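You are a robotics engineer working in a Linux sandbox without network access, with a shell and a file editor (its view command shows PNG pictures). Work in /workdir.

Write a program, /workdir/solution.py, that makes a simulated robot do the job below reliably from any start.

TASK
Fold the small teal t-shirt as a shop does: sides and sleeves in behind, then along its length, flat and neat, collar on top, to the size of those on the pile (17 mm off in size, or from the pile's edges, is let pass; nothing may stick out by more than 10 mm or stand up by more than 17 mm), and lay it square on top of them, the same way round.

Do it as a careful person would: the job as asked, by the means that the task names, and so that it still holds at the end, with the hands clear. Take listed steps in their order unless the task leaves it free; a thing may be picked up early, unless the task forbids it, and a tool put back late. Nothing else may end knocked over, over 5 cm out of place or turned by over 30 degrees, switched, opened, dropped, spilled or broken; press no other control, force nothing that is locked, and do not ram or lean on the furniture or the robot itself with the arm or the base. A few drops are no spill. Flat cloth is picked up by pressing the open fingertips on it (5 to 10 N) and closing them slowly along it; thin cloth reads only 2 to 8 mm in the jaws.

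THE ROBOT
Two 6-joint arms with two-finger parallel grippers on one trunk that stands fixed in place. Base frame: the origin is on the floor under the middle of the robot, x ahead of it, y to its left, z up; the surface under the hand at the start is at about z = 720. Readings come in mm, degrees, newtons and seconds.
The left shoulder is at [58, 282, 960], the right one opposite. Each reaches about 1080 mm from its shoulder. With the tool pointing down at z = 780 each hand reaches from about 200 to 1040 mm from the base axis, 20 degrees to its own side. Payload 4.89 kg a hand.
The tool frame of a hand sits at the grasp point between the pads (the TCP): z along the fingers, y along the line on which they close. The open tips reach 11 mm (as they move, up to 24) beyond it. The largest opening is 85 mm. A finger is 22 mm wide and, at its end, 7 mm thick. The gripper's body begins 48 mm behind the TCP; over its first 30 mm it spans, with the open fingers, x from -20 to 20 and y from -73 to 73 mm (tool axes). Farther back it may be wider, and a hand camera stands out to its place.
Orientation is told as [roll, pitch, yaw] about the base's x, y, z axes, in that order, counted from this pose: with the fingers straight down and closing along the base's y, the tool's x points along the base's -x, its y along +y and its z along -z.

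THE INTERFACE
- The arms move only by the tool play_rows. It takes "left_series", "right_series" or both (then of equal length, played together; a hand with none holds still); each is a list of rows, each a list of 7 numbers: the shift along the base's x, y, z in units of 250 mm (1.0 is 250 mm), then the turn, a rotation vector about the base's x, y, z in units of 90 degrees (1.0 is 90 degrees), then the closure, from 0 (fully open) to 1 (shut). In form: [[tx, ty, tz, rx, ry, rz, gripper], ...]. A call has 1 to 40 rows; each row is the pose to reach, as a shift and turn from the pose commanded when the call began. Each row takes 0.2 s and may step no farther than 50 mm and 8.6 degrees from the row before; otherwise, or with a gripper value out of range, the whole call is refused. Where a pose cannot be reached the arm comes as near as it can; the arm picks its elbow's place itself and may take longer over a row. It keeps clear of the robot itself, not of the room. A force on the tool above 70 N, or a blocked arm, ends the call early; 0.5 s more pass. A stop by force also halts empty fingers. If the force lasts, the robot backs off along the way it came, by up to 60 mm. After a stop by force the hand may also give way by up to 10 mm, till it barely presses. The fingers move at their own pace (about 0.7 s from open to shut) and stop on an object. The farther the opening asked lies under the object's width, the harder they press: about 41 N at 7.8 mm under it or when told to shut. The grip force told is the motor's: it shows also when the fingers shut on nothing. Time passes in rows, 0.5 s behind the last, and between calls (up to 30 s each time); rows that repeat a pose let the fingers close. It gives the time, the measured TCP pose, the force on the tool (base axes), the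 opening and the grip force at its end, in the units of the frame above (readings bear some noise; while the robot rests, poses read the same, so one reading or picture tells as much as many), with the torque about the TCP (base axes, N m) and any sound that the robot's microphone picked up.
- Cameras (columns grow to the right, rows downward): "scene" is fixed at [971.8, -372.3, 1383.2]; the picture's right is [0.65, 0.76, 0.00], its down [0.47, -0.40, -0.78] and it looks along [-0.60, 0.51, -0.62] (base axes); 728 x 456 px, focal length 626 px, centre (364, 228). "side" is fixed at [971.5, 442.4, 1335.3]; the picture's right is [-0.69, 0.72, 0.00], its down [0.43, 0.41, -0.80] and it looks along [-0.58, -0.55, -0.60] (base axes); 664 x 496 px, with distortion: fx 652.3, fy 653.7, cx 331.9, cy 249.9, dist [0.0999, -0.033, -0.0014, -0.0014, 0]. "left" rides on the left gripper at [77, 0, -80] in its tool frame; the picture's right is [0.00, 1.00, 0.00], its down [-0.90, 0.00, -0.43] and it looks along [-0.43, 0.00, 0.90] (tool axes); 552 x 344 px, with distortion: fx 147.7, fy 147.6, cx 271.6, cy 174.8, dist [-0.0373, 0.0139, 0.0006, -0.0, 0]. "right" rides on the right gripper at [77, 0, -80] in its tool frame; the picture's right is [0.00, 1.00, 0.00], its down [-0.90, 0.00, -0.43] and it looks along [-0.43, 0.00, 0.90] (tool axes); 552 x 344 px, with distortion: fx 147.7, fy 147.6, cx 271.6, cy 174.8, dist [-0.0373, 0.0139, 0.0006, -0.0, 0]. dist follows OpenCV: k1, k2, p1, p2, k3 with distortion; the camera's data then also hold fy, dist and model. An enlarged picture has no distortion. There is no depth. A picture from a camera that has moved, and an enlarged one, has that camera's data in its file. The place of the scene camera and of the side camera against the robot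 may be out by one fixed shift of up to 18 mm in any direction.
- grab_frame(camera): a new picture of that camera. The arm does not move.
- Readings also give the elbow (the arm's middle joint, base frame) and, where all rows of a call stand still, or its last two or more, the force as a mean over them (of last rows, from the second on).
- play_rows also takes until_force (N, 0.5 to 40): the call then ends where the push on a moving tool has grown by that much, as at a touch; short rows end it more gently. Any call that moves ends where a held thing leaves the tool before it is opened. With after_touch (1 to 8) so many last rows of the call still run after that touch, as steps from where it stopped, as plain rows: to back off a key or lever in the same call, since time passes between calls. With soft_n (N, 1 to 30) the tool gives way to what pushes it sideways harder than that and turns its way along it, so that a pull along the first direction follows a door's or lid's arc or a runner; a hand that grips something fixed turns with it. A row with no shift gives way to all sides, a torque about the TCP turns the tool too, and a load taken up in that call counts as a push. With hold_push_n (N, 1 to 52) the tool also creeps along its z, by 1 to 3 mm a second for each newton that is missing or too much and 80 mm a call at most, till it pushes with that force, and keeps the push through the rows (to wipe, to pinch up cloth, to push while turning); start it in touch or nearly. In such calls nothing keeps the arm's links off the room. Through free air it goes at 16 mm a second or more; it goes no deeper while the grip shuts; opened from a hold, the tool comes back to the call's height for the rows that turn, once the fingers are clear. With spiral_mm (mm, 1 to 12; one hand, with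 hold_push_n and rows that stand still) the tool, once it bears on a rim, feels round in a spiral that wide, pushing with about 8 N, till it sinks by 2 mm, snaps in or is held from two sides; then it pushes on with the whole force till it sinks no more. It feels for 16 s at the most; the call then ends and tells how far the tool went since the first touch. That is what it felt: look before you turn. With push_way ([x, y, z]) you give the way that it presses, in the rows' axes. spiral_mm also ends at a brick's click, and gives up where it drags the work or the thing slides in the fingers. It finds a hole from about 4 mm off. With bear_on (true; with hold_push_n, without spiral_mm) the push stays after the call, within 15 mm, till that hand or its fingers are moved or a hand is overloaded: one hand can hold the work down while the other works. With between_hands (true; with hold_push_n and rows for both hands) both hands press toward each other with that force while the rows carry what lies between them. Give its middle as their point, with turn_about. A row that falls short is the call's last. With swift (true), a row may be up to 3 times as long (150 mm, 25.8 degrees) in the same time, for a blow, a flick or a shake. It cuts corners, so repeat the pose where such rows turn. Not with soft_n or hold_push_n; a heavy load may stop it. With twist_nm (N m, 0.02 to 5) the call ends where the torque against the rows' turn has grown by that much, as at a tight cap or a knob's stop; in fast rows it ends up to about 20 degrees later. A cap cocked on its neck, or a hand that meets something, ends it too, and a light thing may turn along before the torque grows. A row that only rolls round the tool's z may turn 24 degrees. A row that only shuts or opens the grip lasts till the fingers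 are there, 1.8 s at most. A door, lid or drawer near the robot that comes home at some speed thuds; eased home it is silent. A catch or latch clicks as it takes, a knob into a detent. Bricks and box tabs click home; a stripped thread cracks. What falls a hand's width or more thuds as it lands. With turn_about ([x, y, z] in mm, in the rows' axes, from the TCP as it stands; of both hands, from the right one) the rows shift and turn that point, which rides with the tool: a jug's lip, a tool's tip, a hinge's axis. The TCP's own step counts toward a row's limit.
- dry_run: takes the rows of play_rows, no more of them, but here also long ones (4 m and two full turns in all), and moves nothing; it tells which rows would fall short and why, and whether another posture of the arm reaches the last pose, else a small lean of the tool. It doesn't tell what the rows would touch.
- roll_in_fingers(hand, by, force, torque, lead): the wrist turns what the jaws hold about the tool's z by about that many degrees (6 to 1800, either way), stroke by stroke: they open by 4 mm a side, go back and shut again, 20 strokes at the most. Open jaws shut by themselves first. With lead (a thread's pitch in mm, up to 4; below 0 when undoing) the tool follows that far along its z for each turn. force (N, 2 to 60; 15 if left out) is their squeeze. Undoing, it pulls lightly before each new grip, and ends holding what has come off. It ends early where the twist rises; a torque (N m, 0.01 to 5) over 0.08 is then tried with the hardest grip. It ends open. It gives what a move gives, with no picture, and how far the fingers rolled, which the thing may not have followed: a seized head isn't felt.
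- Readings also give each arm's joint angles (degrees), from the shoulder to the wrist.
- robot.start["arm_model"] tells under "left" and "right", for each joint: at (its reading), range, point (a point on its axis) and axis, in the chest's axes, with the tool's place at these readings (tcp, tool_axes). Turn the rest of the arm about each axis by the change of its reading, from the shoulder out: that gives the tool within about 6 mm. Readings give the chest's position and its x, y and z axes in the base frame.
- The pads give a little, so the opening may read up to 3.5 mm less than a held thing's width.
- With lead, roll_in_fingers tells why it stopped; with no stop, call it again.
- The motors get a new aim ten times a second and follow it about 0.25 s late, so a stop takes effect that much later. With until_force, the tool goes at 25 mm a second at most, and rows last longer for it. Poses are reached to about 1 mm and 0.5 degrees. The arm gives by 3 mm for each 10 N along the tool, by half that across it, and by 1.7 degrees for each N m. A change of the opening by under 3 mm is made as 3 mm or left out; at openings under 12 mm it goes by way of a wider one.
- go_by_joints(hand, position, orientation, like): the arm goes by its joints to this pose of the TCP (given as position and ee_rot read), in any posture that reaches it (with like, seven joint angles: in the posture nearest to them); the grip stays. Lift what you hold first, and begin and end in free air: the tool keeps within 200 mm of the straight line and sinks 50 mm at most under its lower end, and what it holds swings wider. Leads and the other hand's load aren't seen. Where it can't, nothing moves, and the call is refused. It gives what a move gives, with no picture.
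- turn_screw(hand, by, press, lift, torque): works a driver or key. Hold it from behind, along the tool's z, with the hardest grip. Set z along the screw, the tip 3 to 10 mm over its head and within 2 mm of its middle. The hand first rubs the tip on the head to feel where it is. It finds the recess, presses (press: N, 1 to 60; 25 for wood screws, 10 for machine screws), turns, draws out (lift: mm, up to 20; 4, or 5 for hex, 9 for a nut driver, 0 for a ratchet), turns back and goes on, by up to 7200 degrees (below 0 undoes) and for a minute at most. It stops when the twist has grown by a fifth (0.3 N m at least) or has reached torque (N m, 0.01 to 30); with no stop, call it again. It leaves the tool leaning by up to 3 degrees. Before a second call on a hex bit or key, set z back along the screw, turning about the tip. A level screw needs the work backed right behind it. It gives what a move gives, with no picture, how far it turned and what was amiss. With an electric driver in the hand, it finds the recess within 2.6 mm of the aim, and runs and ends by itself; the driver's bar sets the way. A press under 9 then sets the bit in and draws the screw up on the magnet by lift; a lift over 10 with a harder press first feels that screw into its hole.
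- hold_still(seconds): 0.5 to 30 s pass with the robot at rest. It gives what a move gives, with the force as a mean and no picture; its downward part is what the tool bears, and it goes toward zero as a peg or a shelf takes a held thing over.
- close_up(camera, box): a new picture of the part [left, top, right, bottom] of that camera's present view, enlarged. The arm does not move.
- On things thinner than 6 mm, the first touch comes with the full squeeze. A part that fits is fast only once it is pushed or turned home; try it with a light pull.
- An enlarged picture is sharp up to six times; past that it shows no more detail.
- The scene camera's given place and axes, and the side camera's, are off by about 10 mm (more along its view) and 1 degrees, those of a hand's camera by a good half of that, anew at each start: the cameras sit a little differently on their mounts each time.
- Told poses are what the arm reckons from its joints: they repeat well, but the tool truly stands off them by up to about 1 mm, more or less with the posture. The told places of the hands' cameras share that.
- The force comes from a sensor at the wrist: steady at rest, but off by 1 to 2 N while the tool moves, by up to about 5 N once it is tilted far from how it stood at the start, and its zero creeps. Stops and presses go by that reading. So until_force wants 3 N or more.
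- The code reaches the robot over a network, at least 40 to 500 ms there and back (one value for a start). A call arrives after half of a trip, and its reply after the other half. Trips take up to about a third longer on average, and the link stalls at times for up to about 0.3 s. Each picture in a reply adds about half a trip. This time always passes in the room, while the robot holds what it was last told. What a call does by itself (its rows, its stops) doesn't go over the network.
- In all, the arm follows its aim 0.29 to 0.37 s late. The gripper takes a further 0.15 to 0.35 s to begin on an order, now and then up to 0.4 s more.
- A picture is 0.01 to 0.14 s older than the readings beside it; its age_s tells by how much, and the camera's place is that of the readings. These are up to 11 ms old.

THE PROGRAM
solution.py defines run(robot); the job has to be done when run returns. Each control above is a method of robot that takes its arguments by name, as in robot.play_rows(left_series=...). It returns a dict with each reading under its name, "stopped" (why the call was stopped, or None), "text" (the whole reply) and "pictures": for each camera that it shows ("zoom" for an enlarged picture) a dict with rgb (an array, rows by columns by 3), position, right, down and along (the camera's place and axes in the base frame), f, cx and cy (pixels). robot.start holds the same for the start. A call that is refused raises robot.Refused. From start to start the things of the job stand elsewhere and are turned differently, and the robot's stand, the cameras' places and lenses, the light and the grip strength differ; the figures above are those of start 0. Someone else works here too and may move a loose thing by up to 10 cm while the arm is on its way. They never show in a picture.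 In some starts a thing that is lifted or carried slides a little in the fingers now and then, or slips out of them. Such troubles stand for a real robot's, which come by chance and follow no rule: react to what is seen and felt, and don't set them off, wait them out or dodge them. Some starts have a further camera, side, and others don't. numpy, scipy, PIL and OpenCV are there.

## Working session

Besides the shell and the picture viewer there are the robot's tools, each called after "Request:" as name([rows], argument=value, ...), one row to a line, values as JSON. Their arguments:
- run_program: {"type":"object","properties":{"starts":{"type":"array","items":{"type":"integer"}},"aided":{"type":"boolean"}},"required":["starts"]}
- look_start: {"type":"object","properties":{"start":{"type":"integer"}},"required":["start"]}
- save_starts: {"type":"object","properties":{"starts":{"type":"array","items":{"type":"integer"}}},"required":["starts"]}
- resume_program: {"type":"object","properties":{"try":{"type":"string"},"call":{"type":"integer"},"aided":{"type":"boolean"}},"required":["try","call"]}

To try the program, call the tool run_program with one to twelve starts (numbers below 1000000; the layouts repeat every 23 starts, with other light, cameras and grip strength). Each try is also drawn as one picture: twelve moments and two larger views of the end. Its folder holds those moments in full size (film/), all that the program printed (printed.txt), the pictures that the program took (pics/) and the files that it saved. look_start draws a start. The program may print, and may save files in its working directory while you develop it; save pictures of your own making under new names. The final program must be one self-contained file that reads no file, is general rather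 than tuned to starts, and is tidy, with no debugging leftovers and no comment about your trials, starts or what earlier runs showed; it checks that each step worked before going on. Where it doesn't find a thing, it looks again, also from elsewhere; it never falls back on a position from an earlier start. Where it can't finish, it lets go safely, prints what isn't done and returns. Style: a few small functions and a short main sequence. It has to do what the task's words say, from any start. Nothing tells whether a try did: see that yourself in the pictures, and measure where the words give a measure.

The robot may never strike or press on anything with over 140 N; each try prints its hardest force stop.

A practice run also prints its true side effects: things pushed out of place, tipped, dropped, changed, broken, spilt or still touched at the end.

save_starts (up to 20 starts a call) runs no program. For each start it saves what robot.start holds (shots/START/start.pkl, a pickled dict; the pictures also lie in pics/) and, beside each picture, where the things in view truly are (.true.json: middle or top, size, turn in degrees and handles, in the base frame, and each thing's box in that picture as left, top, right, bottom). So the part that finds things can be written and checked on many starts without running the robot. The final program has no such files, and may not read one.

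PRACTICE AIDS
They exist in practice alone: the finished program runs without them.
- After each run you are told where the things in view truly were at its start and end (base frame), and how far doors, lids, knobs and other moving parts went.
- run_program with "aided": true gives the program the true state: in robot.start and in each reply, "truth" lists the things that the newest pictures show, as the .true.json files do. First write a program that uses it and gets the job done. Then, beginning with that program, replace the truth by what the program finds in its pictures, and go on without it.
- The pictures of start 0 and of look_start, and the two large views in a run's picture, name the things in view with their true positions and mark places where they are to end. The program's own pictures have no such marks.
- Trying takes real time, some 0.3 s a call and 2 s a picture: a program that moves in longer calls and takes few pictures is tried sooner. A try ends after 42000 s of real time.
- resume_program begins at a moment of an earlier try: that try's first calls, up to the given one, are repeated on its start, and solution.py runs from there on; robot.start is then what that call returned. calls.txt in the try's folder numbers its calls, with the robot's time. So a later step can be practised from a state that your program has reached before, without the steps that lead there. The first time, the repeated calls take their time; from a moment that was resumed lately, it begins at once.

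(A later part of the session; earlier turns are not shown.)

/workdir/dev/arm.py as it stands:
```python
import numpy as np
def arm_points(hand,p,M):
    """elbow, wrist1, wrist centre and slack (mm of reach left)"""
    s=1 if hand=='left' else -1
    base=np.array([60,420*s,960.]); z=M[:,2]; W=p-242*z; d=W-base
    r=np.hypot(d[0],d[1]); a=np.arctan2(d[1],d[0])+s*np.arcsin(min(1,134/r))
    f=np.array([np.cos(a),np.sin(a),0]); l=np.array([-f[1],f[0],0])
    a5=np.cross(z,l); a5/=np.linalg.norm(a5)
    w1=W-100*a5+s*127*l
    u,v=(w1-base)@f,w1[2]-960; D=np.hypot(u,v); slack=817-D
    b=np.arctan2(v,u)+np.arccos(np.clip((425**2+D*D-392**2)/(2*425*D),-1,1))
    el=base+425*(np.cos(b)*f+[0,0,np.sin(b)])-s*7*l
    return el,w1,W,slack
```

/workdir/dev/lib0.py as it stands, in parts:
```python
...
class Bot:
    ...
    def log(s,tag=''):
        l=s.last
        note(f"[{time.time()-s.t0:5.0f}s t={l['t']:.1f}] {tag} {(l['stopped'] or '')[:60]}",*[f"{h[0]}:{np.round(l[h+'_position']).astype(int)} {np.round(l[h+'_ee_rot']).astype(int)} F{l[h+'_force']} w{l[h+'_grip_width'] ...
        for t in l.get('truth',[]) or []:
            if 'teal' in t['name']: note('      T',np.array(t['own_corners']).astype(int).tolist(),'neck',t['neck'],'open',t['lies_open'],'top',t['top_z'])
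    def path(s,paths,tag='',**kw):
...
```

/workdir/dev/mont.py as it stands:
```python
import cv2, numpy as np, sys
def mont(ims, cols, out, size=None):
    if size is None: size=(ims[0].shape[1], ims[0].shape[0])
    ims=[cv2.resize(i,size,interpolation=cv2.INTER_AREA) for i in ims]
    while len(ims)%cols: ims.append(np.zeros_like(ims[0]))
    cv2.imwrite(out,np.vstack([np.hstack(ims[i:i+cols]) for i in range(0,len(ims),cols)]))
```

```bash
cd /workdir; python3 - <<'E'
import sys,glob; sys.path.insert(0,'dev')
from mont import *; from vis import *
ims=[]
for s in range(0,254,23):
    d=f'runs/007_start{s}/'
    f=sorted(glob.glob(d+'pics/*zoom.png'))[-1]
    im=cv2.imread(f); h=open(d+'log.txt').read().split('\n')
    cv2.putText(im,f'{s} '+h[0],(5,15),0,.45,(0,255,255)); ims.append(im)
    print(s,[l for l in h if l.startswith('d ')],[l[:18]+str([x for x in l.split() if x[0]=='w']) for l in h if 'close' in l or 'lift' in l or 'down' in l])
mont(ims,3,'dev/v.png')
E
```

```text
0 ['d 234.0'] ["[   29s t=3.0] dow['w46.8', 'w47.2']", "[  260s t=6.3] clo['w4.8', 'w5.2']", "[  485s t=9.4] lif['w4.3', 'w5.2']"]
23 ['d 240.29999999999998'] ["[   43s t=3.2] dow['w47.5', 'w47.2']", "[  561s t=10.3] cl['w6.8', 'w6.8']", "[  738s t=13.6] li['w4.8', 'w6.5']"]
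46 ['d 264.4'] ["[   38s t=4.2] dow['w47.1', 'w47.1']", "[  166s t=6.1] clo['w4.0', 'w2.1']", "[  323s t=9.1] lif['w4.0', 'w2.1']"]
69 ['d 262.6'] ["[   30s t=4.1] dow['w46.4', 'w46.4']", "[  414s t=10.6] cl['w6.8', 'w2.4']", "[  606s t=13.9] li['w4.1', 'w2.4']"]
92 ['d 207.10000000000002'] ["[   43s t=4.2] dow['w46.3', 'w47.3']", "[  350s t=9.9] clo['w6.7', 'w1.7']", "[  498s t=12.9] li['w4.1', 'w1.7']"]
115 ['d 205.0'] ["[   42s t=4.2] dow['w47.2', 'w47.2']", "[  190s t=6.5] clo['w4.4', 'w2.1']", "[  344s t=9.9] lif['w4.0', 'w2.1']"]
138 ['d 267.7'] ["[   30s t=4.2] dow['w47.2', 'w47.5']", "[  178s t=6.7] clo['w4.0', 'w2.5']", "[  336s t=9.6] lif['w4.0', 'w2.5']"]
161 ['d 266.59999999999997'] ["[   32s t=4.2] dow['w46.8', 'w47.6']", "[  717s t=15.2] cl['w4.0', 'w2.8']", "[  936s t=18.9] li['w4.0', 'w2.8']"]
184 ['d 180.39999999999998'] ["[   31s t=4.2] dow['w46.8', 'w47.6']", "[  209s t=6.9] clo['w4.0', 'w2.0']", "[  365s t=10.1] li['w3.6', 'w2.0']"]
207 ['d 245.7'] ["[   45s t=4.2] dow['w48.0', 'w48.0']", "[  616s t=11.1] cl['w8.0', 'w3.2']", "[  781s t=14.3] li['w6.0', 'w3.2']"]
230 ['d 266.3'] ["[   30s t=4.2] dow['w47.2', 'w46.8']", "[  224s t=7.5] clo['w3.9', 'w2.3']", "[  393s t=10.7] li['w3.9', 'w2.3']"]
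253 ['d 264.9'] ["[   40s t=4.2] dow['w47.1', 'w47.1']", "[  470s t=10.7] cl['w4.9', 'w2.7']", "[  649s t=14.0] li['w4.9', 'w2.7']"]
```

View /workdir/dev/v.png

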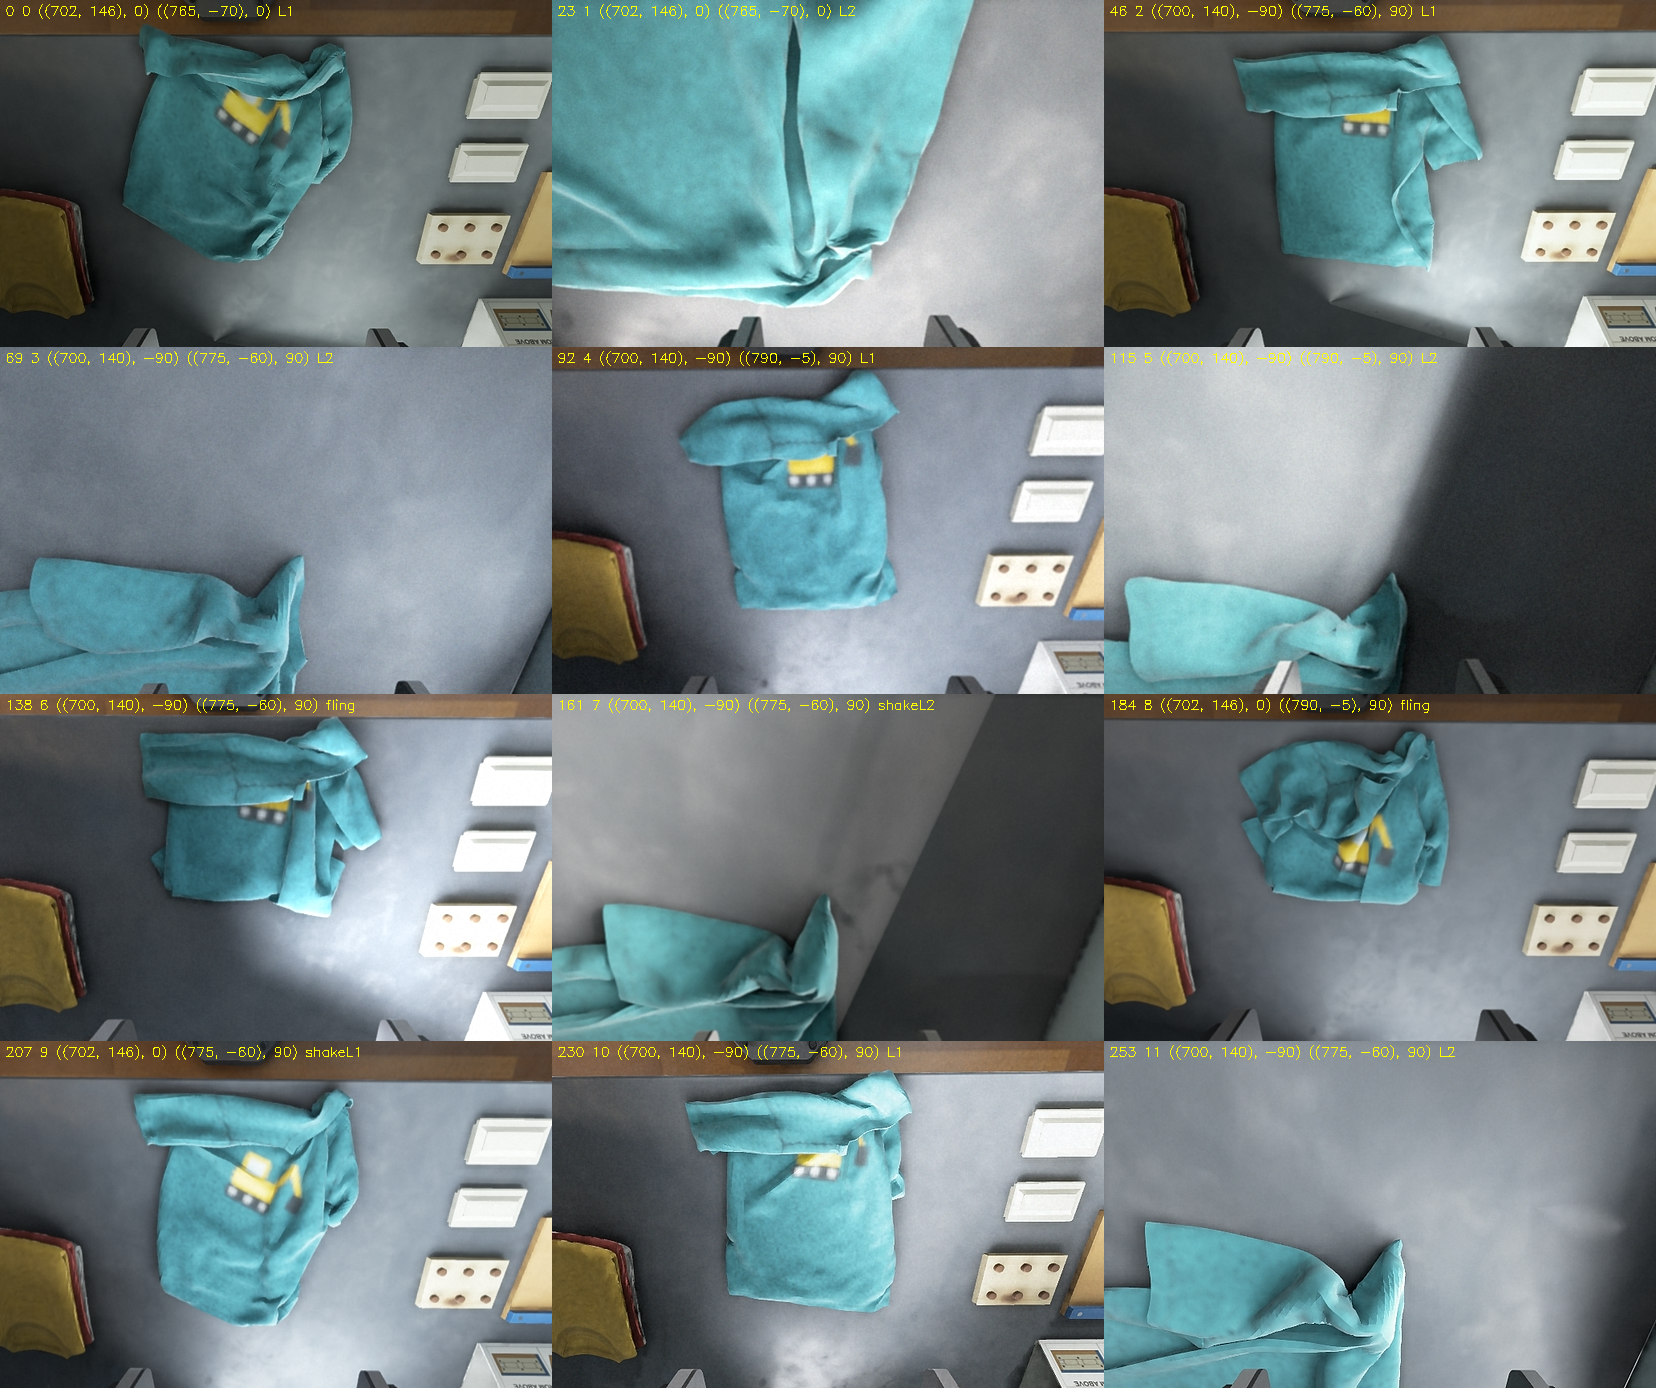

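```bash
cd /workdir; python3 - <<'E'
import sys,glob; sys.path.insert(0,'dev')
from mont import *; from vis import *
ims=[]
for s in (23,69,253):
    d=f'runs/007_start{s}/'
    ims+=[cv2.imread(f) for f in [sorted(glob.glob(d+'pics/*scene.png'))[-1],d+'pics/007_side.png',d+'pics/008_left.png']]
mont(ims,3,'dev/v.png',(552,360))
E
```

```text
[ WARN:0@0.062] global loadsave.cpp:275 findDecoder imread_('runs/007_start69/pics/007_side.png'): can't open/read file: check file path/integrity
[ WARN:0@0.063] global loadsave.cpp:275 findDecoder imread_('runs/007_start69/pics/008_left.png'): can't open/read file: check file path/integrity
[ WARN:0@0.075] global loadsave.cpp:275 findDecoder imread_('runs/007_start253/pics/007_side.png'): can't open/read file: check file path/integrity
[ WARN:0@0.075] global loadsave.cpp:275 findDecoder imread_('runs/007_start253/pics/008_left.png'): can't open/read file: check file path/integrity
Traceback (most recent call last):
  File "<stdin>", line 7, in <module>
  File "/workdir/dev/mont.py", line 4, in mont
    ims=[cv2.resize(i,size,interpolation=cv2.INTER_AREA) for i in ims]
         ~~~~~~~~~~^^^^^^^^^^^^^^^^^^^^^^^^^^^^^^^^^^^^^
cv2.error: OpenCV(4.12.0) /io/opencv/modules/imgproc/src/resize.cpp:4208: error: (-215:Assertion failed) !ssize.empty() in function 'resize'
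```

View /workdir/dev/v.png

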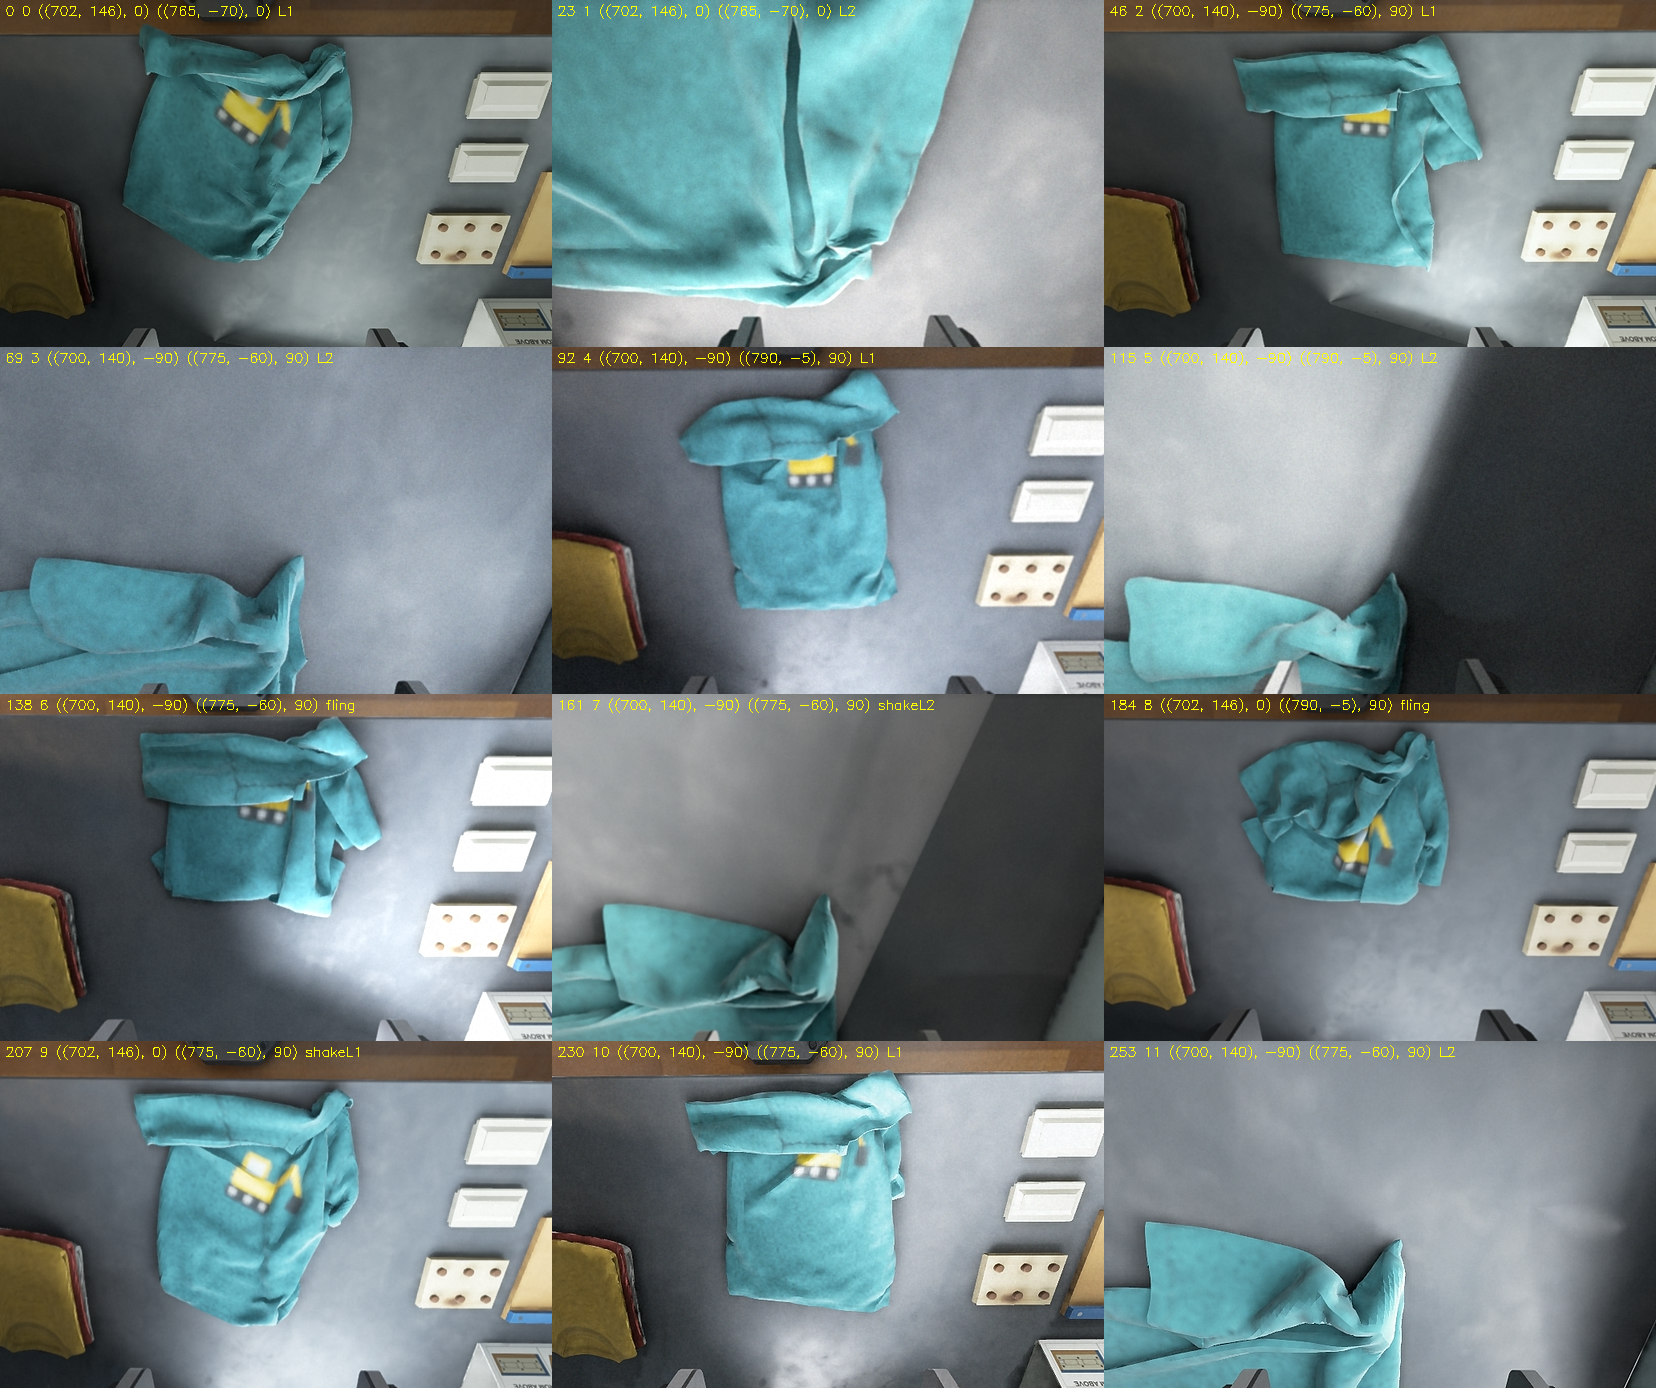

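```bash
cd /workdir; python3 - <<'E'
import sys,glob; sys.path.insert(0,'dev')
from mont import *; from vis import *
ims=[]
for s in (23,69,253):
    d=f'runs/007_start{s}/pics/*'
    ims+=[cv2.imread(sorted(glob.glob(d+c+'.png'))[-1]) for c in ('scene','side','left')]
mont(ims,3,'dev/v.png',(500,320))
E
```

```text
(no output)
```

View /workdir/dev/v.png

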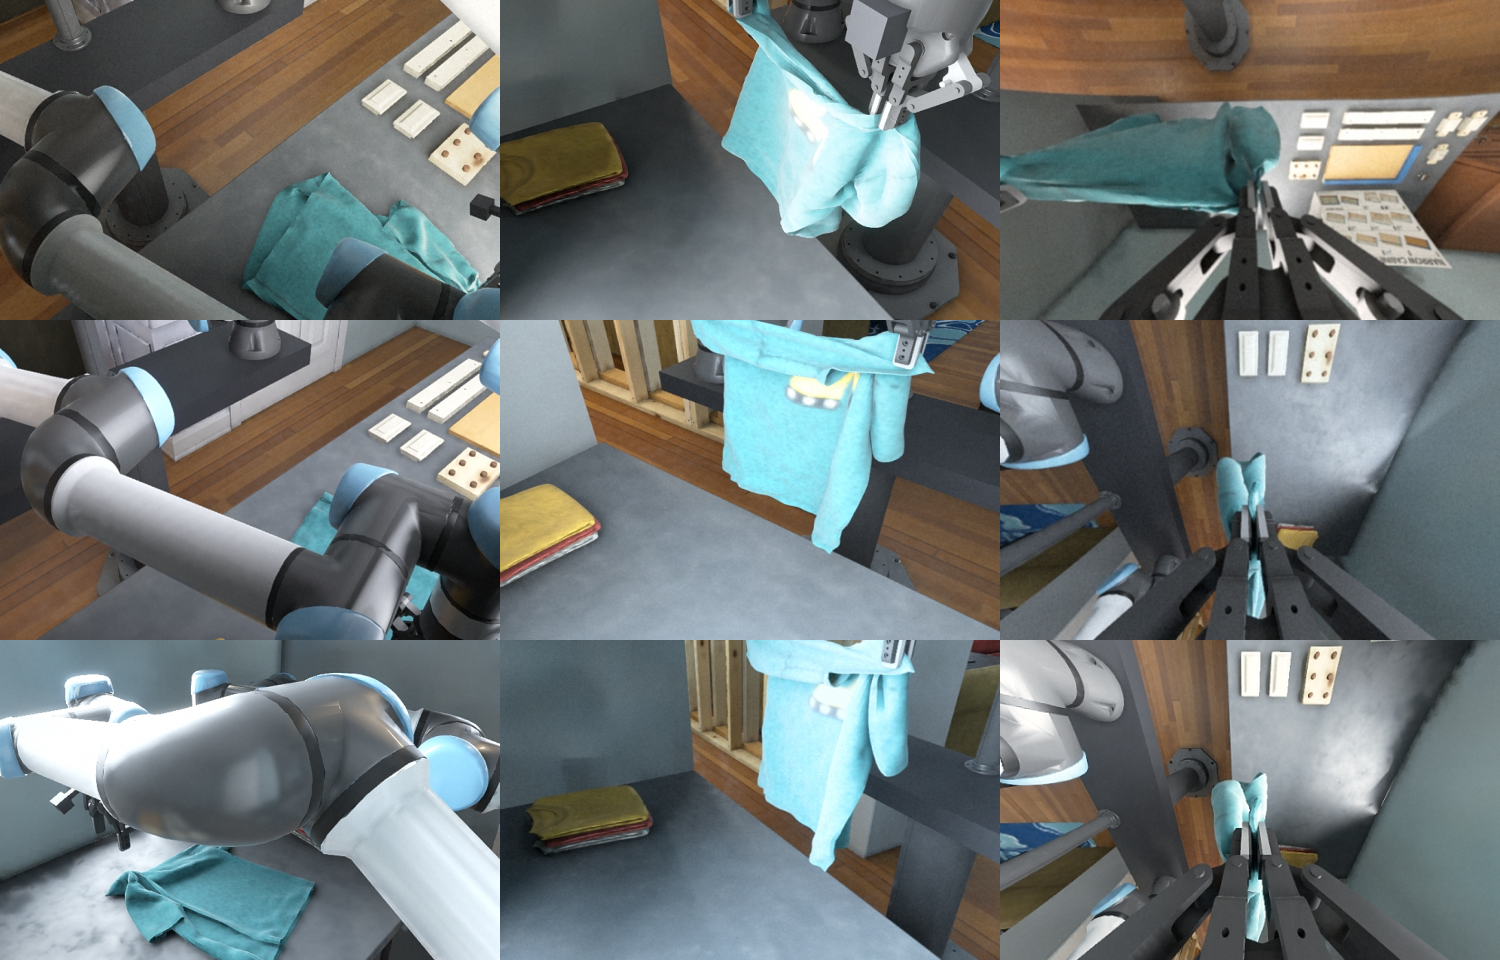

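```bash
cd /workdir; cat > dev/lib1.py <<'E'
import time, pickle
import numpy as np, cv2
from scipy.spatial.transform import Rotation as Rot
HANDS=('left','right'); SG={'left':1,'right':-1}
def note(*a):
    with open('log.txt','a') as f: print(*a,file=f)
def rz(a): return Rot.from_euler('z',a,degrees=True)
def rpy(r,p,y): return Rot.from_euler('xyz',[r,p,y],degrees=True)
def unit(v): v=np.array(v,float); return v/np.linalg.norm(v)
def slack(h,p,R):
    s=SG[h]; base=np.array([60,420*s,960.]); z=R.apply([0,0,-1.]); d=np.array(p)-242*z-base
    a=np.arctan2(d[1],d[0])+s*np.arcsin(min(1,134/np.hypot(d[0],d[1])))
    f=np.array([np.cos(a),np.sin(a),0]); w=d-100*unit(np.cross(z,[-f[1],f[0],0]))
    return 817-np.hypot(w@f,w[2])
def lean(h,p,R,margin=25):
    out=unit([p[0]-60,p[1]-420*SG[h],0]); ax=np.array([out[1],-out[0],0])
    for t in range(0,76,3):
        Q=Rot.from_rotvec(np.radians(t)*ax)*R
        if slack(h,p,Q)>margin: break
    return Q
def yaw_for(h,axis,pref=None):
    a=np.degrees(np.arctan2(axis[1],axis[0]))-90
    if pref is None: pref=-45*SG[h]
    return (a-pref+90)%180-90+pref
class Bot:
    def __init__(s,robot):
        s.r=robot; s.last=robot.start; s.t0=time.time(); s.truth=None
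        s.cmd={h:s.meas(h,0.0 if s.last[h+'_grip_width']>80 else (1.0 if s.last[h+'_grip_width']<20 else 1-s.last[h+'_grip_width']/85)) for h in HANDS}
        s.log('start')
    def meas(s,h,g): return (np.array(s.last[h+'_position'],float),rpy(*s.last[h+'_ee_rot']),g)
    def pos(s,h): return s.cmd[h][0].copy()
    def rot(s,h): return s.cmd[h][1]
    def log(s,tag=''):
        l=s.last
        note(f"[{time.time()-s.t0:5.0f}s t={l['t']:.1f}] {tag} {(l['stopped'] or '')[:70]}",*[f"{h[0]}:{np.round(l[h+'_position']).astype(int)} {np.round(l[h+'_ee_rot']).astype(int)} F{l[h+'_force']} w{l[h+'_grip_width']}" for h in HANDS])
        if 'short' in l['text']: note('   ',[x for x in l['text'].split('\n') if 'short' in x])
        s.tr(l)
    def tr(s,l):
        for t in l.get('truth',[]) or []:
            if 'teal' in t['name']:
                s.truth=t; note('      T',np.array(t['own_corners']).astype(int).tolist(),'neck',t['neck'],'open',t['lies_open'],'top',t['top_z'])
    def path(s,paths,tag='',**kw):
        n=len(next(iter(paths.values())))
        for i in range(0,n,40):
            ser={}
            for h,p in paths.items():
                p0,r0,_=s.cmd[h]
                ser[h+'_series']=[[*((np.array(q)-p0)/250).tolist(),*((r*r0.inv()).as_rotvec(degrees=True)/90).tolist(),float(g)] for q,r,g in p[i:i+40]]
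            s.last=s.r.play_rows(**ser,**kw)
            s.log(tag)
            bad=False
            for h,p in paths.items():
                e=p[i:i+40][-1]; s.cmd[h]=(np.array(e[0],float),e[1],e[2])
                bad|=bool(s.last['stopped']) or np.linalg.norm(s.meas(h,0)[0]-e[0])>15
            if bad:
                for h in paths: s.cmd[h]=s.meas(h,s.cmd[h][2])
                break
        return s.last
    def way(s,ways,step=48,turn=8.4,tag='',**kw):
        cur={h:s.cmd[h] for h in ways}; P={h:[] for h in ways}
        for i in range(len(next(iter(ways.values())))):
            n=1; G={}
            for h in ways:
                g=list(ways[h][i])+[None]*3; g=[cur[h][k] if g[k] is None else g[k] for k in range(3)]; g[0]=np.array(g[0],float); G[h]=g
                st=step[i] if isinstance(step,list) else step
                dv=(g[1]*cur[h][1].inv()).as_rotvec(degrees=True)
                n=max(n,int(np.ceil(np.linalg.norm(g[0]-cur[h][0])/st)),int(np.ceil(np.linalg.norm(dv)/turn)))
            for h in ways:
                a,b=cur[h],G[h]; d=(b[1]*a[1].inv()).as_rotvec()
                P[h]+=[(a[0]+(b[0]-a[0])*k/n,Rot.from_rotvec(d*k/n)*a[1],a[2]+(b[2]-a[2])*k/n) for k in range(1,n+1)]; cur[h]=b
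        return s.path(P,tag,**kw)
    def pic(s,cam,box=None):
        rep=s.r.grab_frame(camera=cam) if box is None else s.r.close_up(camera=cam,box=list(box))
        s.tr(rep)
        return rep['pictures'].get('zoom') if box is not None else rep['pictures'][cam]
def tipz(w): return float(np.interp(w,[0,30,47,65,85],[746.5,745.8,744.5,740.5,733]))
E
cat dev/lib1.py > solution.py; cat >> solution.py <<'E'
IDS=[547,522,670,591,557,546,630,676,665,552,622,661]
def grab(b,G,w,tag):
    b.way({h:[([*G[h][0],830],rz(G[h][1]),1-w/85),([*G[h][0],765],),([*G[h][0],tipz(w)],),()] for h in HANDS},step=[48,48,11,48],tag=tag+' down')
def stretch(b,x,z,y0,d,extra,R):
    P=lambda h,d:[x,y0+SG[h]*d/2,z]
    b.way({h:[(P(h,d+extra),)] for h in HANDS},step=5,tag='stretch',until_force=3)
    return b.pos('left')[1]-b.pos('right')[1]-8
def look(b,y0):
    b.way({'left':[(None,None,0.55),(b.pos('left')+[0,0,70],lean('left',b.pos('left')+[0,0,70],b.rot('left')),.55),([680,y0,1130],rz(0),0),()],'right':[(None,None,0.55),(b.pos('right')+[0,0,70],lean('right',b.pos('right')+[0,0,70],b.rot('right')),.55),([560,-260,1000],rz(0),0),()]},tag='look')
    b.pic('left',[156,30,396,200])
def run(robot):
    b=Bot(robot)
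    k=IDS.index(int(robot.start['left_position'][0])); y0=100
    G=[{'left':((700,140),-90),'right':((775,-60),90)},{'left':((700,150),-15),'right':((770,-80),15)},{'left':((705,145),-50),'right':((780,-70),45)}][k%3]
    edge=k%2==0
    pin=['a','b','c','d','e','a'][k//2]
    note(k,G,'edge' if edge else 'table',pin)
    grab(b,G,45,'p1')
    d=np.linalg.norm(np.array(G['left'][0])-G['right'][0]); x0=430
    R={h:rz(G[h][1]) for h in HANDS}
    P=lambda h,x,z:[x,y0+SG[h]*d/2,z]
    W=lambda h,x,z:(P(h,x,z),lean(h,P(h,x,z),R[h]))
    b.way({h:[(None,None,1),([*G[h][0],830],),(P(h,x0,1190),)] for h in HANDS},tag='lift')
    d=stretch(b,x0,1190,y0,d,90,R); note('d',d)
    if edge: b.way({h:[W(h,350,1100),W(h,370,850),W(h,480,780),W(h,900,765)] for h in HANDS},tag='lay')
    else: b.way({h:[W(h,470,1130),W(h,700,850),W(h,800,780),W(h,920,765)] for h in HANDS},tag='lay')
    look(b,y0)
    c=np.array(b.truth['own_corners'])[:2,:2]; c=c[np.argsort(-c[:,1])]
    u=unit(c[0]-c[1]); n=np.array([u[1],-u[0]])
    w,inn,along,ang={'a':(45,15,20,0),'b':(30,10,18,0),'c':(40,30,20,0),'d':(40,16,16,45),'e':(40,15,15,90)}[pin]
    G={}
    for h,p in zip(HANDS,c):
        a=np.radians(ang); ax=n*np.cos(a)-SG[h]*u*np.sin(a)
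        G[h]=(p+n*inn-SG[h]*u*along,yaw_for(h,ax))
    grab(b,G,w,'p2')
    d=np.linalg.norm(G['left'][0]-G['right'][0])
    R={h:rz(-(90-ang)*SG[h]) for h in HANDS}
    x0=880
    b.way({h:[(None,None,1),([*G[h][0],800],),W(h,680,1050),W(h,x0,1200)] for h in HANDS},tag='lift')
    d=stretch(b,x0,1200,y0,d,90,R); note('d',d)
    b.pic('side')
    if k>=10: b.path({h:[(P(h,x0+dx,1200),b.rot(h),1) for dx in [-60,20,-60,20,0,0]] for h in HANDS},tag='shake',swift=True)
    b.way({h:[W(h,930,1150),W(h,900,1080),W(h,680,830),W(h,560,770),W(h,450,756)] for h in HANDS},tag='lay')
    look(b,y0)
E
```

```text
(no output)
```

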